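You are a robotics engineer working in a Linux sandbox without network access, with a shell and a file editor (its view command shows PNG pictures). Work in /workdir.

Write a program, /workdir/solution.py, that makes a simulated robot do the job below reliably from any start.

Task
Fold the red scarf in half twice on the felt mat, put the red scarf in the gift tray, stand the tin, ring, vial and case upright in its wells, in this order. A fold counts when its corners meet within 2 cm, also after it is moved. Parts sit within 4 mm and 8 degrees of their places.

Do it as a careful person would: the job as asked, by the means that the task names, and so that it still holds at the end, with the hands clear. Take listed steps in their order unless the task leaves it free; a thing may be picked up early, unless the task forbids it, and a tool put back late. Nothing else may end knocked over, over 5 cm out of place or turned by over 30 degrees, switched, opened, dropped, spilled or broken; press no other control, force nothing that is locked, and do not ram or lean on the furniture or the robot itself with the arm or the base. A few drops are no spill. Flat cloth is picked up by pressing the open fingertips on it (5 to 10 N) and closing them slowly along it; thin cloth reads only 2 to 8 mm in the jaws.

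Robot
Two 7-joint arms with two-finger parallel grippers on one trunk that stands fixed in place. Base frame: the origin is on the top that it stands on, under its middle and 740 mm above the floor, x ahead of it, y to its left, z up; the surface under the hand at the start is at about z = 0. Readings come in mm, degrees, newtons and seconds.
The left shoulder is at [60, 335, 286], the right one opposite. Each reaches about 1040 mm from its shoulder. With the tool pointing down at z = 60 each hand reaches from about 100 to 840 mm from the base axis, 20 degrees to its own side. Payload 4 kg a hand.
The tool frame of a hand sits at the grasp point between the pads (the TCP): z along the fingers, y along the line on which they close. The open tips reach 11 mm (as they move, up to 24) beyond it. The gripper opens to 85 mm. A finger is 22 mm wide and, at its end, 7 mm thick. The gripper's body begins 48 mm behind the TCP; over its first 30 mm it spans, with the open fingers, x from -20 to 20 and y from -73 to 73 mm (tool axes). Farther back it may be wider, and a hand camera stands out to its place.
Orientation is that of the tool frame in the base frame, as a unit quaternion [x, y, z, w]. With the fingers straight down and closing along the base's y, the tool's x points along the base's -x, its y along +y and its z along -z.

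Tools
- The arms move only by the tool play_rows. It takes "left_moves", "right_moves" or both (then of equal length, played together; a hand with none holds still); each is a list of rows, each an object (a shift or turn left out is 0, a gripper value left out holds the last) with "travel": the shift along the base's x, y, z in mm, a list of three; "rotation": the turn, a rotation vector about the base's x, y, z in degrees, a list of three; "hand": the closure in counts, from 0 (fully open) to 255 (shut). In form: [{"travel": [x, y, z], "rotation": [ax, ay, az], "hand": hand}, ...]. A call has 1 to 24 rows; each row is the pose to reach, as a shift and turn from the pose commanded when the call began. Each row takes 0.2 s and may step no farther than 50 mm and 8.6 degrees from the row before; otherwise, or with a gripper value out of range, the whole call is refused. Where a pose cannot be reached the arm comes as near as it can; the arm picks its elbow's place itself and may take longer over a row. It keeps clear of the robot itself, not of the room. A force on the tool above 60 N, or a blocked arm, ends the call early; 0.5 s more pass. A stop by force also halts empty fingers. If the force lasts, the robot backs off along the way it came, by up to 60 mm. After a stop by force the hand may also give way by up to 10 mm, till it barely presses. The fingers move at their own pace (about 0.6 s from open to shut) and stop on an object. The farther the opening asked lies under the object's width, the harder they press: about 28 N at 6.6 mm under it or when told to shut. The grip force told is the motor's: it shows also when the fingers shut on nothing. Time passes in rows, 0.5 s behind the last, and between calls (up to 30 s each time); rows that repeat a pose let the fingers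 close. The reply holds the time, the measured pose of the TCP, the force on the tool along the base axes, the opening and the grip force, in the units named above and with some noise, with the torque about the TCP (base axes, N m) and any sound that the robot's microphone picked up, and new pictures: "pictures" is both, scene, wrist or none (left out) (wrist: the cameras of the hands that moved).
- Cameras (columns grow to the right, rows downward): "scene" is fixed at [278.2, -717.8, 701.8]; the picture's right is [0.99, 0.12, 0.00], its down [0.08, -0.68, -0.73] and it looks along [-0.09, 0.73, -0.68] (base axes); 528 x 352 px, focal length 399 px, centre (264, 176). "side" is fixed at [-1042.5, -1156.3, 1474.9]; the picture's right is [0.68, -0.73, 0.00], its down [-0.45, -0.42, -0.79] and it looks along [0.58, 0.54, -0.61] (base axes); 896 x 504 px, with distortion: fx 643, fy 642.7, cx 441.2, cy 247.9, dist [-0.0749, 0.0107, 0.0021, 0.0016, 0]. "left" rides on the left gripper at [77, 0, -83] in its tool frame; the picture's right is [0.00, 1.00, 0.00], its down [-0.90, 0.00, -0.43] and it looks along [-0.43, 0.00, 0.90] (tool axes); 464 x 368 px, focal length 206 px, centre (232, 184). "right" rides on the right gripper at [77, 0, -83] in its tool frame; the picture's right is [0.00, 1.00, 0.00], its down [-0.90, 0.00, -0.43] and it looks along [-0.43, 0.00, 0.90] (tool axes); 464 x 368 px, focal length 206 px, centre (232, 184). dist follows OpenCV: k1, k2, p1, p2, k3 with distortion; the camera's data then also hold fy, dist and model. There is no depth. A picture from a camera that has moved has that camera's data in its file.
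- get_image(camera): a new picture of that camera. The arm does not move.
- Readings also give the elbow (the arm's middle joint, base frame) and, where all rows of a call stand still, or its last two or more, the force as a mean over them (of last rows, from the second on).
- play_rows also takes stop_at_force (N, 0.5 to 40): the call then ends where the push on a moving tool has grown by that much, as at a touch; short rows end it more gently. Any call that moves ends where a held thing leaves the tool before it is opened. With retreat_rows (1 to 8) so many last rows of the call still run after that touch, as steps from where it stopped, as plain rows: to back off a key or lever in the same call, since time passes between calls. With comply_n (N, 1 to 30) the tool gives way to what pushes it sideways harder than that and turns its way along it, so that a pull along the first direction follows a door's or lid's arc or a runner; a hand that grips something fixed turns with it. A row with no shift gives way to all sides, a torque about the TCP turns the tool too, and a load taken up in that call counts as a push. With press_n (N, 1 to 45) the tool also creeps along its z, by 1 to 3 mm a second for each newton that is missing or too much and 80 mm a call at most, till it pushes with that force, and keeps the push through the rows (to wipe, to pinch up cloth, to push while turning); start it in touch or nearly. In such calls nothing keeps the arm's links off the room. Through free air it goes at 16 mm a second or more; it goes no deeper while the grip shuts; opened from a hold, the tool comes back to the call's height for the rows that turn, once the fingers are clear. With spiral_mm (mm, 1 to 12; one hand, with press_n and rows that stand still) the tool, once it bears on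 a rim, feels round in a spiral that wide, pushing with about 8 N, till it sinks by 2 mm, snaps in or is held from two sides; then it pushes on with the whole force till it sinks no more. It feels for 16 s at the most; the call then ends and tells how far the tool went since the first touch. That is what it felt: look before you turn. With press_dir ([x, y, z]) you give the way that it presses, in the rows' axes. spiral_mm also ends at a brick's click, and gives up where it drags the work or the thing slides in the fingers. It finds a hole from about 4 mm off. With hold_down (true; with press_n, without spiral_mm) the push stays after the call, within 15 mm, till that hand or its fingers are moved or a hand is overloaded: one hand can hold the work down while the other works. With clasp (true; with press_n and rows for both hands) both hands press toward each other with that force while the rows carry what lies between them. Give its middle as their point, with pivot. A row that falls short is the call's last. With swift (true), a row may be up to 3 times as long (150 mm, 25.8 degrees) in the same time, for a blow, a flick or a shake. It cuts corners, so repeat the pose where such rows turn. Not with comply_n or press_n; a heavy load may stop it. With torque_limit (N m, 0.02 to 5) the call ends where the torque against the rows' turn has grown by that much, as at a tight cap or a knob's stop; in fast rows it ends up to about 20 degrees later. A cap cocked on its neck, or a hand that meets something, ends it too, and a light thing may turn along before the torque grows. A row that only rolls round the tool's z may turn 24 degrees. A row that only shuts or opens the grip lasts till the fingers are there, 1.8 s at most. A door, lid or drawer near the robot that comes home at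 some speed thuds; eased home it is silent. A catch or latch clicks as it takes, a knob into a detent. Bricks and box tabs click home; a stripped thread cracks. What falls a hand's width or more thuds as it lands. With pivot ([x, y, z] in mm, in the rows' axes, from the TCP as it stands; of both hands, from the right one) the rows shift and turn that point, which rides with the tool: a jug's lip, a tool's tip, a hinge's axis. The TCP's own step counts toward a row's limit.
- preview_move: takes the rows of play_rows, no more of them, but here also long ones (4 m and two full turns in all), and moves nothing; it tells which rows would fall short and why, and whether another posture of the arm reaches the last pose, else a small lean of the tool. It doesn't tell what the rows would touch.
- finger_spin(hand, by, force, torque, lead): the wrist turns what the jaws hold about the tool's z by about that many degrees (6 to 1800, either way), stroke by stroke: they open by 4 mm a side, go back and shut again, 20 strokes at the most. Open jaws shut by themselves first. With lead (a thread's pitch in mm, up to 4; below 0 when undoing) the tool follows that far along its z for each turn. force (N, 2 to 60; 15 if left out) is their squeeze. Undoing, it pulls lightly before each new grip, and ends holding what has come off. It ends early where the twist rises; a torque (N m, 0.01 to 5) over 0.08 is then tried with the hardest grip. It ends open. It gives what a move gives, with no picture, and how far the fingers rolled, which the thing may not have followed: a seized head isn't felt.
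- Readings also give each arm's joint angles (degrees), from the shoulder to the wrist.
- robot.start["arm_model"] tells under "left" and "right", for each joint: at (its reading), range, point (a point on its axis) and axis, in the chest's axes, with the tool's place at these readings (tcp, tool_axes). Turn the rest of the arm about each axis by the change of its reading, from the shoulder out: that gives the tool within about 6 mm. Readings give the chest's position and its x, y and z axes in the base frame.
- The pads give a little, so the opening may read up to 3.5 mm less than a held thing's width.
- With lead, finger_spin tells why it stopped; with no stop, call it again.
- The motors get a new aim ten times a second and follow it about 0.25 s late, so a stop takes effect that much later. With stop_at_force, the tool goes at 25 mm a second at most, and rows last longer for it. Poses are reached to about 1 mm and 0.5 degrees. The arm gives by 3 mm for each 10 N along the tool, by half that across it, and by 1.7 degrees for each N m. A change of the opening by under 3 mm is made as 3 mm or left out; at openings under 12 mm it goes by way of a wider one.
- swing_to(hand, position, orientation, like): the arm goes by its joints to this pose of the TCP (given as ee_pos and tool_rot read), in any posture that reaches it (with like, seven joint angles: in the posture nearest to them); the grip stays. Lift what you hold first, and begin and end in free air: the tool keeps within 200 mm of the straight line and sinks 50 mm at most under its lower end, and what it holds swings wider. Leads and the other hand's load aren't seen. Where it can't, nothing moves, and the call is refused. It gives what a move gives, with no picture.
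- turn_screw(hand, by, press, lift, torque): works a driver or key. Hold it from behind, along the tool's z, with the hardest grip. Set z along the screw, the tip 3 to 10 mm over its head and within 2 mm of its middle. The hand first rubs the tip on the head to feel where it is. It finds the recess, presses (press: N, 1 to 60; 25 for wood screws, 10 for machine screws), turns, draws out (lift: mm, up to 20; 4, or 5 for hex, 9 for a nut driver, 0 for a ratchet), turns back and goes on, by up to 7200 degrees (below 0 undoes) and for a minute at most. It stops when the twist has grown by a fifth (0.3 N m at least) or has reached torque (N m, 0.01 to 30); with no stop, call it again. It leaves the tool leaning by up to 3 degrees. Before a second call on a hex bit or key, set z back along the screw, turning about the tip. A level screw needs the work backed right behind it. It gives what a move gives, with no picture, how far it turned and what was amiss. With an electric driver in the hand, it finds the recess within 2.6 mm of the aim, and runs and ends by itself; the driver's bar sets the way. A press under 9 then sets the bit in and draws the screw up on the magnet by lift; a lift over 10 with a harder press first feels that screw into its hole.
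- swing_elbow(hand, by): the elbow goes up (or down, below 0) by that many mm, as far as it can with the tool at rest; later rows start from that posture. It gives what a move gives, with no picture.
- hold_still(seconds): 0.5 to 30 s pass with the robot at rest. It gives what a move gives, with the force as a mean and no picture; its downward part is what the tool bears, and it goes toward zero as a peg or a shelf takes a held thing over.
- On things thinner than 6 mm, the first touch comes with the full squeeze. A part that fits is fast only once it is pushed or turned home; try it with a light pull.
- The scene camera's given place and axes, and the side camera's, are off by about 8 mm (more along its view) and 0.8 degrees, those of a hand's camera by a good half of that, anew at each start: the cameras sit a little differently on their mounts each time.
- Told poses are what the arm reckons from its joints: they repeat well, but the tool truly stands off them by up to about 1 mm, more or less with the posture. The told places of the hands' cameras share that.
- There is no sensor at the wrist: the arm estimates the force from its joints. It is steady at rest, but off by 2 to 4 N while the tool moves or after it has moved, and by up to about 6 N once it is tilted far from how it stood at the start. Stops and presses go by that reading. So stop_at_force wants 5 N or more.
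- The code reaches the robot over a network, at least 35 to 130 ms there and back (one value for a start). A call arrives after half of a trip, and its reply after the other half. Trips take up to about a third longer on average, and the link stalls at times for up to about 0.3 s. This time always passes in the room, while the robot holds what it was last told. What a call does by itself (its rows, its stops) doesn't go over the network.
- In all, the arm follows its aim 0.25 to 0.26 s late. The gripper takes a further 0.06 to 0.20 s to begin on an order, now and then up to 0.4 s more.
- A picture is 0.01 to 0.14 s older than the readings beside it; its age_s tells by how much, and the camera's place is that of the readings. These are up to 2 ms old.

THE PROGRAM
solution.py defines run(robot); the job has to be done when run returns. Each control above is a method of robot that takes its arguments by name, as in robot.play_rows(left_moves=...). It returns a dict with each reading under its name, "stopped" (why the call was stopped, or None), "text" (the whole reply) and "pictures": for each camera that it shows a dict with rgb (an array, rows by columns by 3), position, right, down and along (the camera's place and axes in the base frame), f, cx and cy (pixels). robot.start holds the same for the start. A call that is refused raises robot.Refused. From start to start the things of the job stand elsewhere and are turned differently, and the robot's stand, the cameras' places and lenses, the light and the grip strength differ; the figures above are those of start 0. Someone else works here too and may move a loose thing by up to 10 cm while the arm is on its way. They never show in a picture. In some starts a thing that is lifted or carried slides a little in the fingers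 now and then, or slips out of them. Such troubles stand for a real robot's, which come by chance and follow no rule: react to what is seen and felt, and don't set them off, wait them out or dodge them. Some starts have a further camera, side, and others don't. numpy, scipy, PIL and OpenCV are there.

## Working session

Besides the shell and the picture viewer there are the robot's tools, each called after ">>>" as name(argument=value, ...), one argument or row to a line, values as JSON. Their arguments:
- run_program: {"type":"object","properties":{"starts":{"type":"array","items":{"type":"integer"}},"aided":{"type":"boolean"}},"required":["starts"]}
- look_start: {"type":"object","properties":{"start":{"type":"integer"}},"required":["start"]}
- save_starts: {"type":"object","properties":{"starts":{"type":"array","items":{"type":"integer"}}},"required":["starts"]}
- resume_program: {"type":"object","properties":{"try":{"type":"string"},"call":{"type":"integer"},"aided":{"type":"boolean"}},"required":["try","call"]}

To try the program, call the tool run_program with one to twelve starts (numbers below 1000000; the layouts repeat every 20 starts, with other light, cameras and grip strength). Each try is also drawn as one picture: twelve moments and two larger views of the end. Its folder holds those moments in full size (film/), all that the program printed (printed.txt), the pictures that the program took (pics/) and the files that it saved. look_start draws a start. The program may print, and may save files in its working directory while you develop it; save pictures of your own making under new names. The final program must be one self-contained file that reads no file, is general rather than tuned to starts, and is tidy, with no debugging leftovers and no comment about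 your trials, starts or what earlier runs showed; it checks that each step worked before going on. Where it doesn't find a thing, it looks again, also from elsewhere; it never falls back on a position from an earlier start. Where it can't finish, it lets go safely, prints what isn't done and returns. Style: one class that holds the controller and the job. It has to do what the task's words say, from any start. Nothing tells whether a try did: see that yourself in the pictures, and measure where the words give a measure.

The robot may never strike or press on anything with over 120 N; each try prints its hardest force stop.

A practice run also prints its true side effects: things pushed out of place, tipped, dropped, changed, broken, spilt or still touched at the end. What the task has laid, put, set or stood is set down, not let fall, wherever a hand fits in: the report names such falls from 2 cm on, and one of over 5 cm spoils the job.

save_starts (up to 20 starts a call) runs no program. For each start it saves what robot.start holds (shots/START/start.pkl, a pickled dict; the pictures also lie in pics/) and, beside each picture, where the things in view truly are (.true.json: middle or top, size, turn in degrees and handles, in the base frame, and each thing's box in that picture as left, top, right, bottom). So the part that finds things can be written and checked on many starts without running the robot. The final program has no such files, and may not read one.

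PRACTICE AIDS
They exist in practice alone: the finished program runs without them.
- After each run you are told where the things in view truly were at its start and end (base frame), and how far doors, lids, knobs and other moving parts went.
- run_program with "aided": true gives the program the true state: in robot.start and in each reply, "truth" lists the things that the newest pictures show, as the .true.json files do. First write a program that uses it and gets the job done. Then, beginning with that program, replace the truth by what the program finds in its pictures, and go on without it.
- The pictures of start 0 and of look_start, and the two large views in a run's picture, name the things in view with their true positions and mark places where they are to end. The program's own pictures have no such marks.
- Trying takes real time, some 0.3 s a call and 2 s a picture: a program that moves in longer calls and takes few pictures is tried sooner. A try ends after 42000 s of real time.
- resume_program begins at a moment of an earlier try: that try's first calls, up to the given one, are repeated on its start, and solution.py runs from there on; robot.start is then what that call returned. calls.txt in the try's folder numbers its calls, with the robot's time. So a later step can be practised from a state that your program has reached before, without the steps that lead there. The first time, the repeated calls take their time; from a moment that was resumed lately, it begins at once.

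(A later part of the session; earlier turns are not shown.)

```bash
cd /workdir && ls dev && wc -l dev/p*.py
```

```text
MUJOCO_LOG.TXT
__pycache__
asym.py
base.py
build.py
core.py
core_057.py
crop.py
dbg.py
ds.py
ev.py
ev2.py
ev3.py
ev4.py
ex.py
exp.py
exp10.py
exp11.py
exp12.py
exp2.py
exp3.py
exp4.py
exp5.py
exp6.py
exp7.py
exp8.py
exp9.py
flips.py
fold.py
full_wrapper.py
lib.py
mounts.pkl
p0_head.py
p1_motion.py
p2_vision.py
p3_cloth.py
p4_parts.py
pin.py
sim.py
sim2.py
t1.py
t2.py
t3.py
t4.py
t5.py
tc.py
tv1.py
vis0.py
viz.py
wrap.py
   71 dev/p0_head.py
  187 dev/p1_motion.py
  266 dev/p2_vision.py
  287 dev/p3_cloth.py
  252 dev/p4_parts.py
   11 dev/pin.py
 1074 total
```

```bash
cd /workdir && cat dev/p0_head.py dev/p1_motion.py dev/p3_cloth.py
```

```text
"""Fold the red scarf twice, lay it in the gift tray and stand four parts in the tray's wells.

Lengths are in mm, angles in degrees, forces in newtons, all in the base frame unless said otherwise.
A hand's yaw is 0 with its camera toward -x and its jaws closing along y; its tilt leans it toward its camera.
The pose of a thing is (x, y, z of its foot, roll, pitch, yaw).
"""
import cv2
import numpy as np
from scipy.ndimage import map_coordinates, maximum_filter
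from scipy.optimize import least_squares
from scipy.spatial.transform import Rotation as Rot

SIDES = {"left": 1, "right": -1}
UP = np.array([0.0, 0.0, 1.0])
DOWN = Rot.from_quat([0, 1, 0, 0])
WRIST = 309.0                   # from the TCP back to the wrist's centre
NEAR, FAR = 258.0, 712.0        # distances of the wrist from the shoulder at which the arm works well

SCARF, MAT = 360.0, 3.5         # side of the scarf, height at which it lies
PINCH, HALF = 164.5, 162.0      # from the scarf's middle to each hand when it pinches, and when it carries
FLIP = (    # the second fold's arc about the middle of the first crease: bearing, elevation, radius, roll of the hand
    (89, 15, 163, 1), (85, 27, 163, 4), (76, 38, 165, 12), (62, 44, 167, 24), (42, 45, 172, 39), (20, 44, 180, 49),
    (0, 43, 187, 52), (-17, 42, 191, 42), (-32, 38, 194, 34), (-45, 34, 195, 24), (-55, 28, 194, 17),
    (-64, 22, 188, 12), (-73, 17, 177, 8), (-90, 7, 163, 0))
LEAD = 25.0                     # the hand turns this far ahead of that arc, so that the inner layer comes along
SPAN, BIAS = 32.0, 5.0          # opening of the jaws for that pinch, and their turn against the edge
GATHER = 64.0                   # opening of the jaws that gather the four corners
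ROLL = 7.8                      # lifts the inner finger clear of the cloth while the outer one pushes
DROOP = 180.0                   # length of the folded scarf as it hangs from its corners
INSERT_TOP, WELL_FLOOR = 16.0, 8.0
BAY = 147.0                     # from the row of wells to the middle of the tray's free bay
PARTS = {                       # width, height, place of the well along the row; in the order of the task
    "tin": (50.0, 25.0, 74.0),
    "ring": (32.0, 26.0, 16.5),
    "vial": (23.0, 42.0, -27.5),
    "case": (44.0, 29.0, -77.0),
}
OPEN_BY = 16.0                  # the jaws come down this much wider than the part
HOVERS = (110.0, 55.0)          # heights over the grasp from which a part is looked at
CARRY = 44.0                    # least height of a carried part's foot

# Pictures are read in three tones: log brightness, log red over green and log blue over green.
LIGHT, RED, BLUE = np.eye(3)
CUES = {    # the tone in which a part stands out, that patch's size and height, and its ranges of red and blue
    "tin": (RED + BLUE, 20.0, 25.0, (0.04, 0.65), (-0.14, 0.22)),
    "ring": (-LIGHT, 9.0, 26.0, (0.11, 1.2), (-1.3, -0.08)),
    "vial": (-RED - 0.5 * BLUE, 8.0, 24.0, (-1.0, 0.15), (-1.5, -0.2)),
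    "case": (BLUE - RED, 24.0, 22.0, (-0.8, -0.04), (0.15, 1.2)),
}
LIKELY = 0.42                   # share of a part's edges that must show from afar, to go and look closer
SURE = {"tin": 0.45, "ring": 0.7, "vial": 0.48, "case": 0.62}       # the share that must show from close by


class Job:
    """Controller and job. A step that cannot be done raises RuntimeError, which work() reports."""

    def __init__(self, robot):
        self.robot = robot
        self.now = robot.start
        self.model = {s: {k: np.array(v, float) for k, v in robot.start["arm_model"][s].items()} for s in SIDES}
        self.chest = np.array(robot.start["chest position"], float)
        self.chest_axes = np.array(robot.start["chest axes"], float).T
        self.shoulder = {s: self.chest + self.chest_axes @ (self.model[s]["point"][0] * (1, 1, 0)) for s in SIDES}
        self.mount = {s: np.zeros(6) for s in SIDES}
        self.strength = {}
        self.scarf = {}
        self.insert = None
        self.loose = {}
        self.astray = None
        self.done = []

    # ------------------------------------------------------------------ readings and kinematics

    def call(self, name, **args):
        self.now = getattr(self.robot, name)(**args)
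        return self.now

    def pos(self, side):
        return np.array(self.now[side + "_ee_pos"], float)

    def ori(self, side):
        return Rot.from_quat(self.now[side + "_tool_rot"])

    def width(self, side):
        return float(self.now[side + "_width"])

    @staticmethod
    def tool(yaw, tilt=0.0):
        return Rot.from_euler("z", yaw, degrees=True) * DOWN * Rot.from_euler("y", -tilt, degrees=True)

    @staticmethod
    def counts(width):
        return int(round(np.clip(255 * (1 - width / 85.0), 0, 255)))

    @staticmethod
    def tip(width):
        """How far the fingertips reach beyond the TCP at this opening."""
        return 24.0 - 13.0 * (width / 85.0) ** 2

    def wrist(self, side, pos, rot):
        """The wrist's centre, seen from the shoulder."""
        return pos - WRIST * rot.apply(UP) - self.shoulder[side]

    def strain(self, side, pos, rot):
        """How far the wrist would be outside the room in which the arm works well."""
        reach = self.wrist(side, pos, rot)
        distance = np.linalg.norm(reach)
        return max(0.0, NEAR - distance, distance - FAR, 190.0 - np.linalg.norm(reach[:2]))

    def leaning(self, side, pos, yaw, toward=None):
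        """The pose at pos that leans no more than its reach asks, along the arm or along the bearing given."""
        pos = np.array(pos, float)
        toward = self.bearing(pos - self.shoulder[side]) if toward is None else toward
        hinge = np.r_[self.heading(toward + 90), 0]
        turns = [Rot.from_rotvec(hinge * np.radians(lean)) * self.tool(yaw) for lean in sorted(range(-36, 37), key=abs)]
        return pos, min(turns, key=lambda rot: self.strain(side, pos, rot))

    def within(self, side, point, least, most):
        """The point, shifted along the arm until it lies between these distances from the shoulder."""
        out = point - self.shoulder[side][:2]
        return point + out * (np.clip(np.linalg.norm(out), least, most) / np.linalg.norm(out) - 1)

    def chain(self, side, joints):
        """TCP, tool axes, and a point and the axis of each joint."""
        model = self.model[side]
        turn, shift = self.chest_axes, self.chest
        points, axes = np.empty((7, 3)), np.empty((7, 3))
        steps = Rot.from_rotvec(model["axis"] * np.radians(joints - model["at"])[:, None]).as_matrix()
        for i in range(7):
            points[i] = turn @ model["point"][i] + shift
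            axes[i] = turn @ model["axis"][i]
            turn = turn @ steps[i]
            shift = points[i] - turn @ model["point"][i]
        return turn @ model["tcp"] + shift, turn @ model["tool_axes"].T, points, axes

    def posture(self, side, pos, rot):
        """Joint angles that reach a pose with the elbow up, or None."""
        model, goal = self.model[side], rot.as_matrix()
        low, high = model["range"].T + np.array([[1.5], [-1.5]])
        joints = np.array([self.bearing(self.wrist(side, pos, rot)) * np.sign(model["axis"][0][2]), 25, 0, 100, 0, 55, 0])
        _, facing, _, axes = self.chain(side, joints)
        twist = Rot.from_matrix(goal @ facing.T).as_quat()
        joints[6] = (np.degrees(2 * np.arctan2(twist[:3] @ axes[6], twist[3])) + 180) % 360 - 180
        for step in range(60):
            joints = np.clip(joints, low, high)
            tcp, facing, points, axes = self.chain(side, joints)
            error = np.r_[(pos - tcp) / 300.0, Rot.from_matrix(goal @ facing.T).as_rotvec()]
            if step > 5 and np.abs(error).max() < 2e-3:
                return joints
            jacobian = np.vstack([np.cross(axes, tcp - points).T / 300.0, axes.T])
            inverse = jacobian.T @ np.linalg.inv(jacobian @ jacobian.T + 2e-3 * np.eye(6))
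            upright = -0.3 * np.radians(joints) * (np.arange(7) == 2) * (step < 25)
            change = inverse @ error + upright - inverse @ (jacobian @ upright)
            joints = joints + np.degrees(change * min(1.0, 0.4 / max(np.abs(change).max(), 1e-9)))
        return None

    def stance(self, side, pos, rot):
        """A pose as the wrist's radius and bearing about the shoulder, height, unwrapped yaw and the hand's lean."""
        reach = self.wrist(side, pos, rot)
        _, _, z, w = (DOWN.inv() * rot).as_quat()
        bearing = self.bearing(reach)
        yaw = bearing + (-np.degrees(2 * np.arctan2(z, w)) - bearing) % 360
        lean = np.degrees((self.tool(yaw).inv() * rot).as_rotvec())
        return np.r_[np.linalg.norm(reach[:2]), bearing, pos[2], yaw, lean[:2]]

    def from_stance(self, side, stance):
        radius, bearing, z, yaw = stance[:4]
        rot = self.tool(yaw) * Rot.from_rotvec(np.radians(np.r_[stance[4:], 0]))
        return np.r_[self.shoulder[side][:2] + radius * self.heading(bearing) + WRIST * rot.apply(UP)[:2], z], rot

    # ------------------------------------------------------------------ moving

    def rows(self, rows, **options):
        return self.call("play_rows", **{side + "_moves": r for side, r in rows.items()}, **options)

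    def grip(self, sides, *widths):
        self.rows({side: [{"hand": self.counts(w)} for w in widths] for side in sides})

    def spaced(self, paths, step):
        """Rows of poses through the waypoints of each hand; a waypoint is a position or (position, rotation)."""
        last = {side: (self.pos(side), self.ori(side)) for side in paths}
        rows = []
        for waypoints in zip(*paths.values()):
            goal = {s: w if isinstance(w, tuple) else (w, last[s][1]) for s, w in zip(paths, waypoints)}
            legs = {s: (goal[s][0] - last[s][0], (goal[s][1] * last[s][1].inv()).as_rotvec()) for s in paths}
            count = max(1, *(int(np.ceil(max(np.linalg.norm(shift) / step, np.degrees(np.linalg.norm(turn)) / 8.0)))
                             for shift, turn in legs.values()))
            rows += [{s: (last[s][0] + f * shift, Rot.from_rotvec(f * turn) * last[s][1])
                      for s, (shift, turn) in legs.items()} for f in np.arange(1, count + 1) / count]
            last = goal
        return rows

    def near(self, side, pos, rot, distance=6.0):
        return (np.linalg.norm(self.pos(side) - pos) < distance
                and np.degrees((rot * self.ori(side).inv()).magnitude()) < distance / 2)

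    def follow(self, rows, grip=None, **options):
        """Plays rows of poses; tells whether the hands got through them."""
        hand = {} if grip is None else {"hand": self.counts(grip)}
        while rows:
            batch, rows = rows[:24], rows[24:]
            moves = {}
            for side in batch[0]:
                here, back = self.pos(side), self.ori(side).inv()
                moves[side] = [{"travel": (row[side][0] - here).tolist(),
                                "rotation": np.degrees((row[side][1] * back).as_rotvec()).tolist(), **hand}
                               for row in batch]
            if self.rows(moves, **options)["stopped"] or not all(self.near(s, *p, 8.0) for s, p in batch[-1].items()):
                return False
            rows = rows and self.spaced({side: [row[side] for row in rows] for side in rows[0]}, 49.0)
        return True

    def move(self, paths, step=45.0, **options):
        return self.follow(self.spaced(paths, step), **options)

    def swing(self, side, pos, rot):
        """Goes by the joints, to an elbow-up posture where there is one."""
        like = self.posture(side, pos, rot)
        try:
            self.call("swing_to", hand=side, position=pos.tolist(), orientation=rot.as_quat().tolist(),
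                      **({} if like is None else {"like": like.tolist()}))
        except self.robot.Refused:
            return False
        return self.near(side, pos, rot)

    def orbit(self, side, pos, rot, step=40.0):
        """Poses round the shoulder, the way that keeps the wrist within its reach and its range of turn."""
        start, end = self.stance(side, self.pos(side), self.ori(side)), self.stance(side, pos, rot)
        span = end - start
        length = np.linalg.norm([span[0], np.radians(span[1]) * max(start[0], end[0]), span[2]])
        count = int(max(length / step, np.linalg.norm(span[3:]) / 7.5)) + 1
        return [self.from_stance(side, start + span * (k + 1) / count) for k in range(count)]

    def travel(self, side, pos, rot, **options):
        """Takes an empty hand through free air."""
        if self.move({side: self.orbit(side, pos, rot)}, step=48.0, **options):
            return True
        self.rise(side, 200.0)
        return (self.swing(side, np.r_[pos[:2], max(pos[2], 160.0)], rot)
                and self.move({side: [(pos, rot)]}, **options))

    def rise(self, side, z, **options):
        if self.pos(side)[2] < z - 3:
            self.move({side: [np.r_[self.pos(side)[:2], z]]}, **options)

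    def view_from(self, side, point, z, yaw):
        """A view from a pose in free air, or None where the hand does not get there."""
        if self.travel(side, *self.leaning(side, np.r_[point, z], yaw), grip=85.0):
            return self.look(side)
        return None

    def park(self, side):
        """Takes a hand up and over to its own side of the scarf."""
        sign = SIDES[side]
        aside = sign * max(335.0, sign * self.scarf[side][1] + 200.0)
        if not self.travel(side, *self.leaning(side, [350.0, aside, 360.0], 180.0), grip=85.0):
            raise RuntimeError(f"the {side} hand cannot get out of the way")

    # ------------------------------------------------------------------ finding the work

    def survey(self):
        """Finds the scarf and the tray, and learns from the scarf's hem how each camera sits on its hand."""
        self.grip(SIDES, 0, 0)
        self.strength = {side: self.now[side + "_grip_force"] for side in SIDES}
        for side in SIDES:
            self.rise(side, 330.0)
        self.grip(SIDES, 85.0)
        for side, sign in SIDES.items():
            if not self.swing(side, *self.leaning(side, [380.0, sign * 270.0, 400.0], 180.0)):
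                raise RuntimeError(f"the {side} hand cannot get over the table")
        views = {side: [self.look(side)] for side in SIDES}
        square = self.flat_scarf(views["left"] + views["right"])
        for side, point in (("left", (420, 100)), ("left", (420, 480)), ("right", (420, -100)), ("right", (420, -480))):
            if square is None:
                views[side] += filter(None, [self.view_from(side, point, 400.0, 180.0)])
                square = self.flat_scarf(views[side][-1:])
        if square is None:
            raise RuntimeError("the flat scarf is not in sight")
        self.scarf = {side: square for side in SIDES}
        self.park("right")
        for side in SIDES:
            self.study_scarf(side, views[side])
            self.park(side)
        self.find_tray(self.mounted(views["right"][0], self.mount["right"]))
< truncated lines 285-291 >
...0, 120), 220, 180 - 90 * sign, 620)):
                point = self.within(side, middle + self.turned([offset[0], sign * offset[1]], angle), 220, reach)
                views = views + list(filter(None, [self.view_from(side, point, z, yaw + angle)]))
            mount, square, error = self.calibrate(views, self.scarf[side])
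            if error < 1.5 and len(views) > 2:
                self.mount[side], self.scarf[side] = mount, square
                return
            views, self.scarf[side] = [], square
        raise RuntimeError("the views of the scarf do not agree")

    def find_tray(self, view=None):
        """Finds the insert from above, then measures its wells from two sides."""
        rough = view and self.find_insert(view)
        for point in ((380, -200), (330, -450), (250, -650), (520, -400)):
            if rough is None:
                view = self.view_from("right", point, 380.0, 180.0)
                rough = view and self.find_insert(view)
        if rough is None:
            raise RuntimeError("the gift tray is not in sight")
        self.insert = rough

    # ------------------------------------------------------------------ handling cloth

    def press(self, rows, force):
        self.rows(rows, press_n=force, press_dir=[0, 0, -1])

    def shut(self, sides):
        """Shuts the jaws on cloth. Jaws that stall on the mat are eased off it until they bite."""
        self.grip(sides, 0)
        for _ in range(4):
            sides = [side for side in sides if self.now[side + "_grip_force"] < 0.7 * self.strength[side]]
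            if sides:
                self.rows({side: [{"travel": [0, 0, 2.0], "hand": 255}] * 4 for side in sides})

    def squeeze(self, sides, start, end, force, rows=1):
        """Changes the opening while the fingertips stay pressed on the mat."""
        self.press({side: [{"hand": self.counts(w), "travel": [0, 0, self.tip(w) - self.tip(start)]}
                           for w in np.linspace(start, end, rows + 1)[1:]] for side in sides}, force)

    def ridge(self, side, outward):
        """How deep the hem is notched between the fingers, as it is where the cloth has risen between them."""
        view = self.look(side)
        along, out = np.meshgrid(np.arange(-36.0, 37.0), np.arange(-5.0, 40.0, 0.5), indexing="ij")
        points = self.pos(side)[:2] + self.turned(np.dstack([out, along]), outward)
        tones = self.sample(view["tones"], self.project(view, np.dstack([points, np.full(out.shape, MAT)])))
        hem, along = np.where((tones[..., 1] > 0.55) & (tones[..., 2] > -0.3), out, -5.0).max(1), along[:, 0]
        beside = np.abs(along) > 20
        return (np.polyval(np.polyfit(along[beside], hem[beside], 1), along) - hem)[np.abs(along) < 8].max()

    def pinch(self, spots, angle):
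        """Presses the open fingertips on at each hand's spot by an edge and closes them on a ridge of cloth."""
        empty = list(spots)
        force = float(np.clip(1.45 * np.mean(list(self.strength.values())), 22, 42))    # more would slow the jaws
        for attempt in range(4):
            landing = MAT + 1.3 + self.tip(SPAN)
            turn = {side: self.tool(angle + 180 + 90 * SIDES[side] + BIAS + 2 * attempt) for side in empty}
            if not self.move({side: [(np.r_[spots[side], landing + above], turn[side]) for above in (20, 0)]
                              for side in empty}, grip=SPAN):
                raise RuntimeError("the fingers cannot get down to the scarf")
            self.press({side: [{}] * 4 for side in empty}, force)
            self.squeeze(empty, SPAN, 15.0, force)
            self.press({side: [{}] * 3 for side in empty}, 8.0)
            risen = [side for side in empty if self.ridge(side, angle + 90 * SIDES[side]) > 2.3 or attempt > 1]
            flat = [side for side in empty if side not in risen]
            if risen:
                self.squeeze(risen, 15.0, 4.5, 8.0)
                self.shut(risen)
            if flat:
                self.squeeze(flat, 15.0, SPAN, 6.0, rows=4)
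            empty = flat + [side for side in risen if self.width(side) < 1.0]
            if not empty:
                return
            self.move({side: [self.pos(side) + 20 * UP] for side in empty})
        raise RuntimeError("the fingers get no hold of the scarf")

    def carry_cloth(self, paths, step):
        """Moves hands that hold cloth. A stop for a lost load counts only if the jaws are empty too."""
        rows = self.spaced(paths, step)
        for _ in range(4):
            arrived = self.follow(rows)
            if min(self.width(side) for side in paths) < 0.25:
                raise RuntimeError("the scarf slipped out of the fingers")
            if arrived:
                return
            side = next(iter(paths))
            passed = int(np.argmin([np.linalg.norm(row[side][0] - self.pos(side)) for row in rows]))
            rows = self.spaced({side: [row[side] for row in rows[passed:]] for side in paths}, 49.0)
        raise RuntimeError("the hands cannot carry the scarf on")

    def cloth_outline(self, view, z):
        """The scarf's outline on the level z."""
        contours = cv2.findContours(self.cloth(view), cv2.RETR_EXTERNAL, cv2.CHAIN_APPROX_NONE)[0]
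        if not contours or len(contours[0]) < 40:
            raise RuntimeError("the scarf is not where it was laid")
        return self.ground(view, contours[0][:, 0].astype(float), z)

    @staticmethod
    def corner(outline, signs):
        """Where the outermost edges meet at the corner that points along these signs of x and y."""
        points = outline * signs
        tip = points[points.sum(1).argmax()]
        return points[np.linalg.norm(points - tip, axis=1) < 25].max(0) * signs

    def fold_once(self):
        """Lifts the scarf by the middles of two opposite edges and lays it down halved. Both hands keep hold."""
        middle, angle = self.scarf["left"][:2], self.scarf["left"][2]
        spots = {side: self.scarf[side][:2] + self.turned([0, sign * PINCH], self.scarf[side][2])
                 for side, sign in SIDES.items()}
        for side, sign in SIDES.items():
            if not self.travel(side, np.r_[spots[side], 130.0], self.tool(angle + 180 + 90 * sign)):
                raise RuntimeError("the scarf's edge is out of reach")
        self.pinch(spots, angle)

        def both(waypoints):
            return {side: [self.leaning(side, np.r_[point + self.turned([0, sign * HALF], angle), z],
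                                        angle + 180 + 90 * sign, angle + 90) for point, z in waypoints]
                    for side, sign in SIDES.items()}

        hang = middle + self.turned([590.0 - middle[0], np.clip(100.0 - middle[1], -25, 110)], angle)
        self.carry_cloth(both([(middle, 100), (middle, 235), ((middle + hang) / 2, 235), (hang, 235)]), 35.0)
        self.rows({side: [{}] * 5 for side in SIDES})
        back = -self.heading(angle)
        self.carry_cloth(both([(hang + back * run, z) for run, z in ((30, 222), (55, 190), (255, 50), (280, 36))]), 25.0)
        return hang + back * 280, angle

    def fold_again(self, crease, angle):
        """The left hand turns its end of the crease over onto the other one. Gives the open corner."""
        def at(x, y, z):
            return np.r_[crease + self.turned([x, y], angle), z]

        self.grip(["right"], 26.0)
        self.move({"right": [at(-5, -HALF, 110)]})
        half = self.turned(self.outline_from(at(150, -100, 240), angle) - crease, -angle)
        far, near = self.corner(half, (1, 1)), self.corner(half, (1, -1))
        shift = np.clip(self.flip_shift(far, near), -25, 25)
        self.travel("right", *self.leaning("right", at(110, -HALF - 300, 240), 180.0))
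        path = []
        for bearing, elevation, radius, roll in FLIP:
            out, up = radius * self.heading(elevation)
            rot = (Rot.from_rotvec(np.r_[self.heading(bearing + angle), 0] * np.radians(roll))
                   * self.tool(180.0 + angle + bearing - LEAD * self.heading(bearing)[0]))
            point = at(*(out * self.heading(bearing) + shift * (90 - bearing) / 180), MAT + 0.5 + up)
            path.append((point - 16 * rot.apply(UP), rot))
        self.carry_cloth({"left": path}, 25.0)
        self.grip(["left"], 26.0)
        self.move({"left": [self.pos("left") + 70 * UP, at(80, -60, 190)]})
        self.park("left")
        return self.open_corner(at(*near, 0)[:2], angle)

    def outline_from(self, pos, angle):
        view = self.view_from("right", self.within("right", pos[:2], 250, 660), pos[2], 180.0 + angle)
        if view is None:
            raise RuntimeError("the right hand cannot get over the scarf to look at it")
        return self.cloth_outline(view, MAT + 1)

    def open_corner(self, expected, angle):
        outline = self.outline_from(np.r_[expected + self.turned([-50, 20], angle), 130.0], angle)
        return self.turned(self.corner(self.turned(outline, -angle), (1, -1)), angle)

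    def flip_shift(self, far, near):
        """Where the hand has to end so that the far corners come down on the near ones."""
        ahead, aside = near[0] - far[0] + 3.5, far[1] + near[1] + 6.5
        return 0.8 * ahead, 0.8 * (aside - ahead)

    def blade(self, corner, bearing, run, width=GATHER, roll=ROLL, above=0.0):
        """The right hand's pose when its outer finger stands on the mat, so far from the corner along the bearing."""
        ahead = np.r_[self.heading(bearing), 0]
        lean = Rot.from_rotvec(np.cross(ahead, UP) * np.radians(roll))
        rot = lean * self.tool(bearing + 90)
        edge = np.r_[corner, MAT + above + 7 * np.sin(np.radians(roll))] + run * ahead
        return edge + lean.apply(ahead) * width / 2 - rot.apply(UP) * self.tip(width), rot

    def plough(self, corner, bearing, stations, force):
        """Slides the outer finger, pressed on the mat, through stations of run, opening and roll."""
        steps = [stations[0]]
        for a, b in zip(stations, stations[1:]):
            steps += list(np.linspace(a, b, int(np.ceil((np.abs(np.subtract(b, a)) / (8, 8, 3)).max())) + 1)[1:])
        while len(steps) > 1:
            poses = [self.blade(corner, bearing, *step) for step in steps]
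            (start, rot), *ahead = poses
            self.press({"right": [{"hand": self.counts(step[1]), "travel": (pos - start).tolist(),
                                   "rotation": np.degrees((turn * rot.inv()).as_rotvec()).tolist()}
                                  for step, (pos, turn) in zip(steps[1:], ahead)]}, force)
            if not self.now["stopped"]:
                return
            steps = steps[1 + int(np.argmin([np.linalg.norm(pos[:2] - self.pos("right")[:2]) for pos, _ in ahead])):]

    def buckle(self, corner, bearing):
        """Skims the upper tips back and drags the lowest one, so that it rises from the mat for the next push."""
        def at(run, above):
            return self.blade(corner, bearing, run, above=above)

        self.rise("right", 60.0)
        if not (self.travel("right", *at(-8, 35), grip=GATHER) and self.move({"right": [at(-8, 3)]}, step=14.0)):
            raise RuntimeError("the fingers cannot get down beside the scarf's corner")
        self.move({"right": [at(-8, -1.0), at(0, -0.8), at(24, 2.6), at(28, -1.0)]}, step=5.0)
        self.plough(corner, bearing, [(28, GATHER, ROLL), (44, GATHER, ROLL)], 10.0)
        self.rows({"right": [{"travel": np.r_[-self.heading(bearing) * back, up].tolist()}
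                             for back, up in ((6, 8), (12, 22), (30, 24))]})
        self.move({"right": [at(-8, 20), at(-8, 2)]}, step=14.0)

    def take_corners(self, corner, angle):
        """Pushes the four corners together along the diagonal and gathers them into the right hand."""
        bearing = 135.0 + angle
        inward = self.heading(bearing)
        for _ in range(3):
            self.buckle(corner, bearing)
            self.press({"right": [{}] * 4}, 12.0)
            self.plough(corner, bearing, [(-8, GATHER, ROLL), (42, GATHER, ROLL), (74, 32, ROLL), (94, 12, 0),
                                          (100, 6, 0)], 12.0)
            self.shut(["right"])
            spot = self.pos("right")
            self.move({"right": [spot + np.r_[inward * run, up] for run, up in ((3, 15), (20, 40), (55, 55))]}, step=15.0)
            if self.width("right") > 0.25 and not self.left_behind(bearing):
                return
            self.move({"right": [spot + np.r_[-inward * run, up] for run, up in ((0, 45), (50, 25), (70, 5))]}, step=15.0)
            self.grip(["right"], 15, 25)
            self.rise("right", 100.0)
            corner = self.open_corner(corner, angle)
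        raise RuntimeError("the fingers do not get all layers of the scarf")

    def left_behind(self, bearing):
        """Whether cloth still lies on the mat behind the hand that has lifted the corners."""
        view = self.look("right")
        patch = self.pos("right")[:2] + self.turned(np.mgrid[-75:-50:2, -70:70:2].reshape(2, -1).T, bearing)
        tones = self.sample(view["tones"], self.project(view, np.c_[patch, np.full(len(patch), MAT)]))
        return np.mean((tones[:, 1] > 0.65) & (tones[:, 2] > -0.25)) > 0.08

    def stow_scarf(self, corner, angle):
        """Lets the folded scarf hang from its four corners and lays it in the bay along a diagonal."""
        self.take_corners(corner, angle)
        here, inward = self.pos("right")[:2], self.heading(135.0 + angle)
        self.carry_cloth({"right": [self.leaning("right", np.r_[here + inward * run, z], 225.0 + angle)
                                    for run, z in ((45, 170), (60, DROOP + 90))]}, 30.0)
        bay = self.insert[:2] + self.turned([0, BAY + 3], self.insert[5])
        trail = max((self.insert[5] + a for a in (135.0, 45.0)), key=lambda a: min(
            np.linalg.norm(bay + run * self.heading(a) - self.shoulder["right"][:2]) for run in (124, -46)))
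        bay += self.turned([12 * self.heading(trail - self.insert[5])[0], 0], self.insert[5])

        def over(run, z):
            return self.leaning("right", np.r_[bay + run * self.heading(trail), z], trail + 90)

        self.carry_cloth({"right": self.orbit("right", *over(124, DROOP + 90), step=28.0)}, 45.0)
        self.rows({"right": [{}] * 5})
        self.carry_cloth({"right": [over(*p) for p in ((124, DROOP + 35), (104, DROOP + 5), (-11, 62), (-46, 32))]}, 20.0)
        self.grip(["right"], 15, 25)
        self.move({"right": [self.pos("right") + 30 * UP, over(-36, 110)]})
        view = self.view_from("right", self.within("right", bay, 260, 640), 220.0, 180.0)
        x, y = self.turned(self.cloth_outline(view, 10.0) - self.insert[:2], -self.insert[5]).T
        self.report_bay(x, y)
        if np.abs(x).max() > 118 or np.abs(y - BAY).max() > 118:
            raise RuntimeError("the scarf does not lie inside the tray's bay")

    def report_bay(self, x, y):
        pass
```

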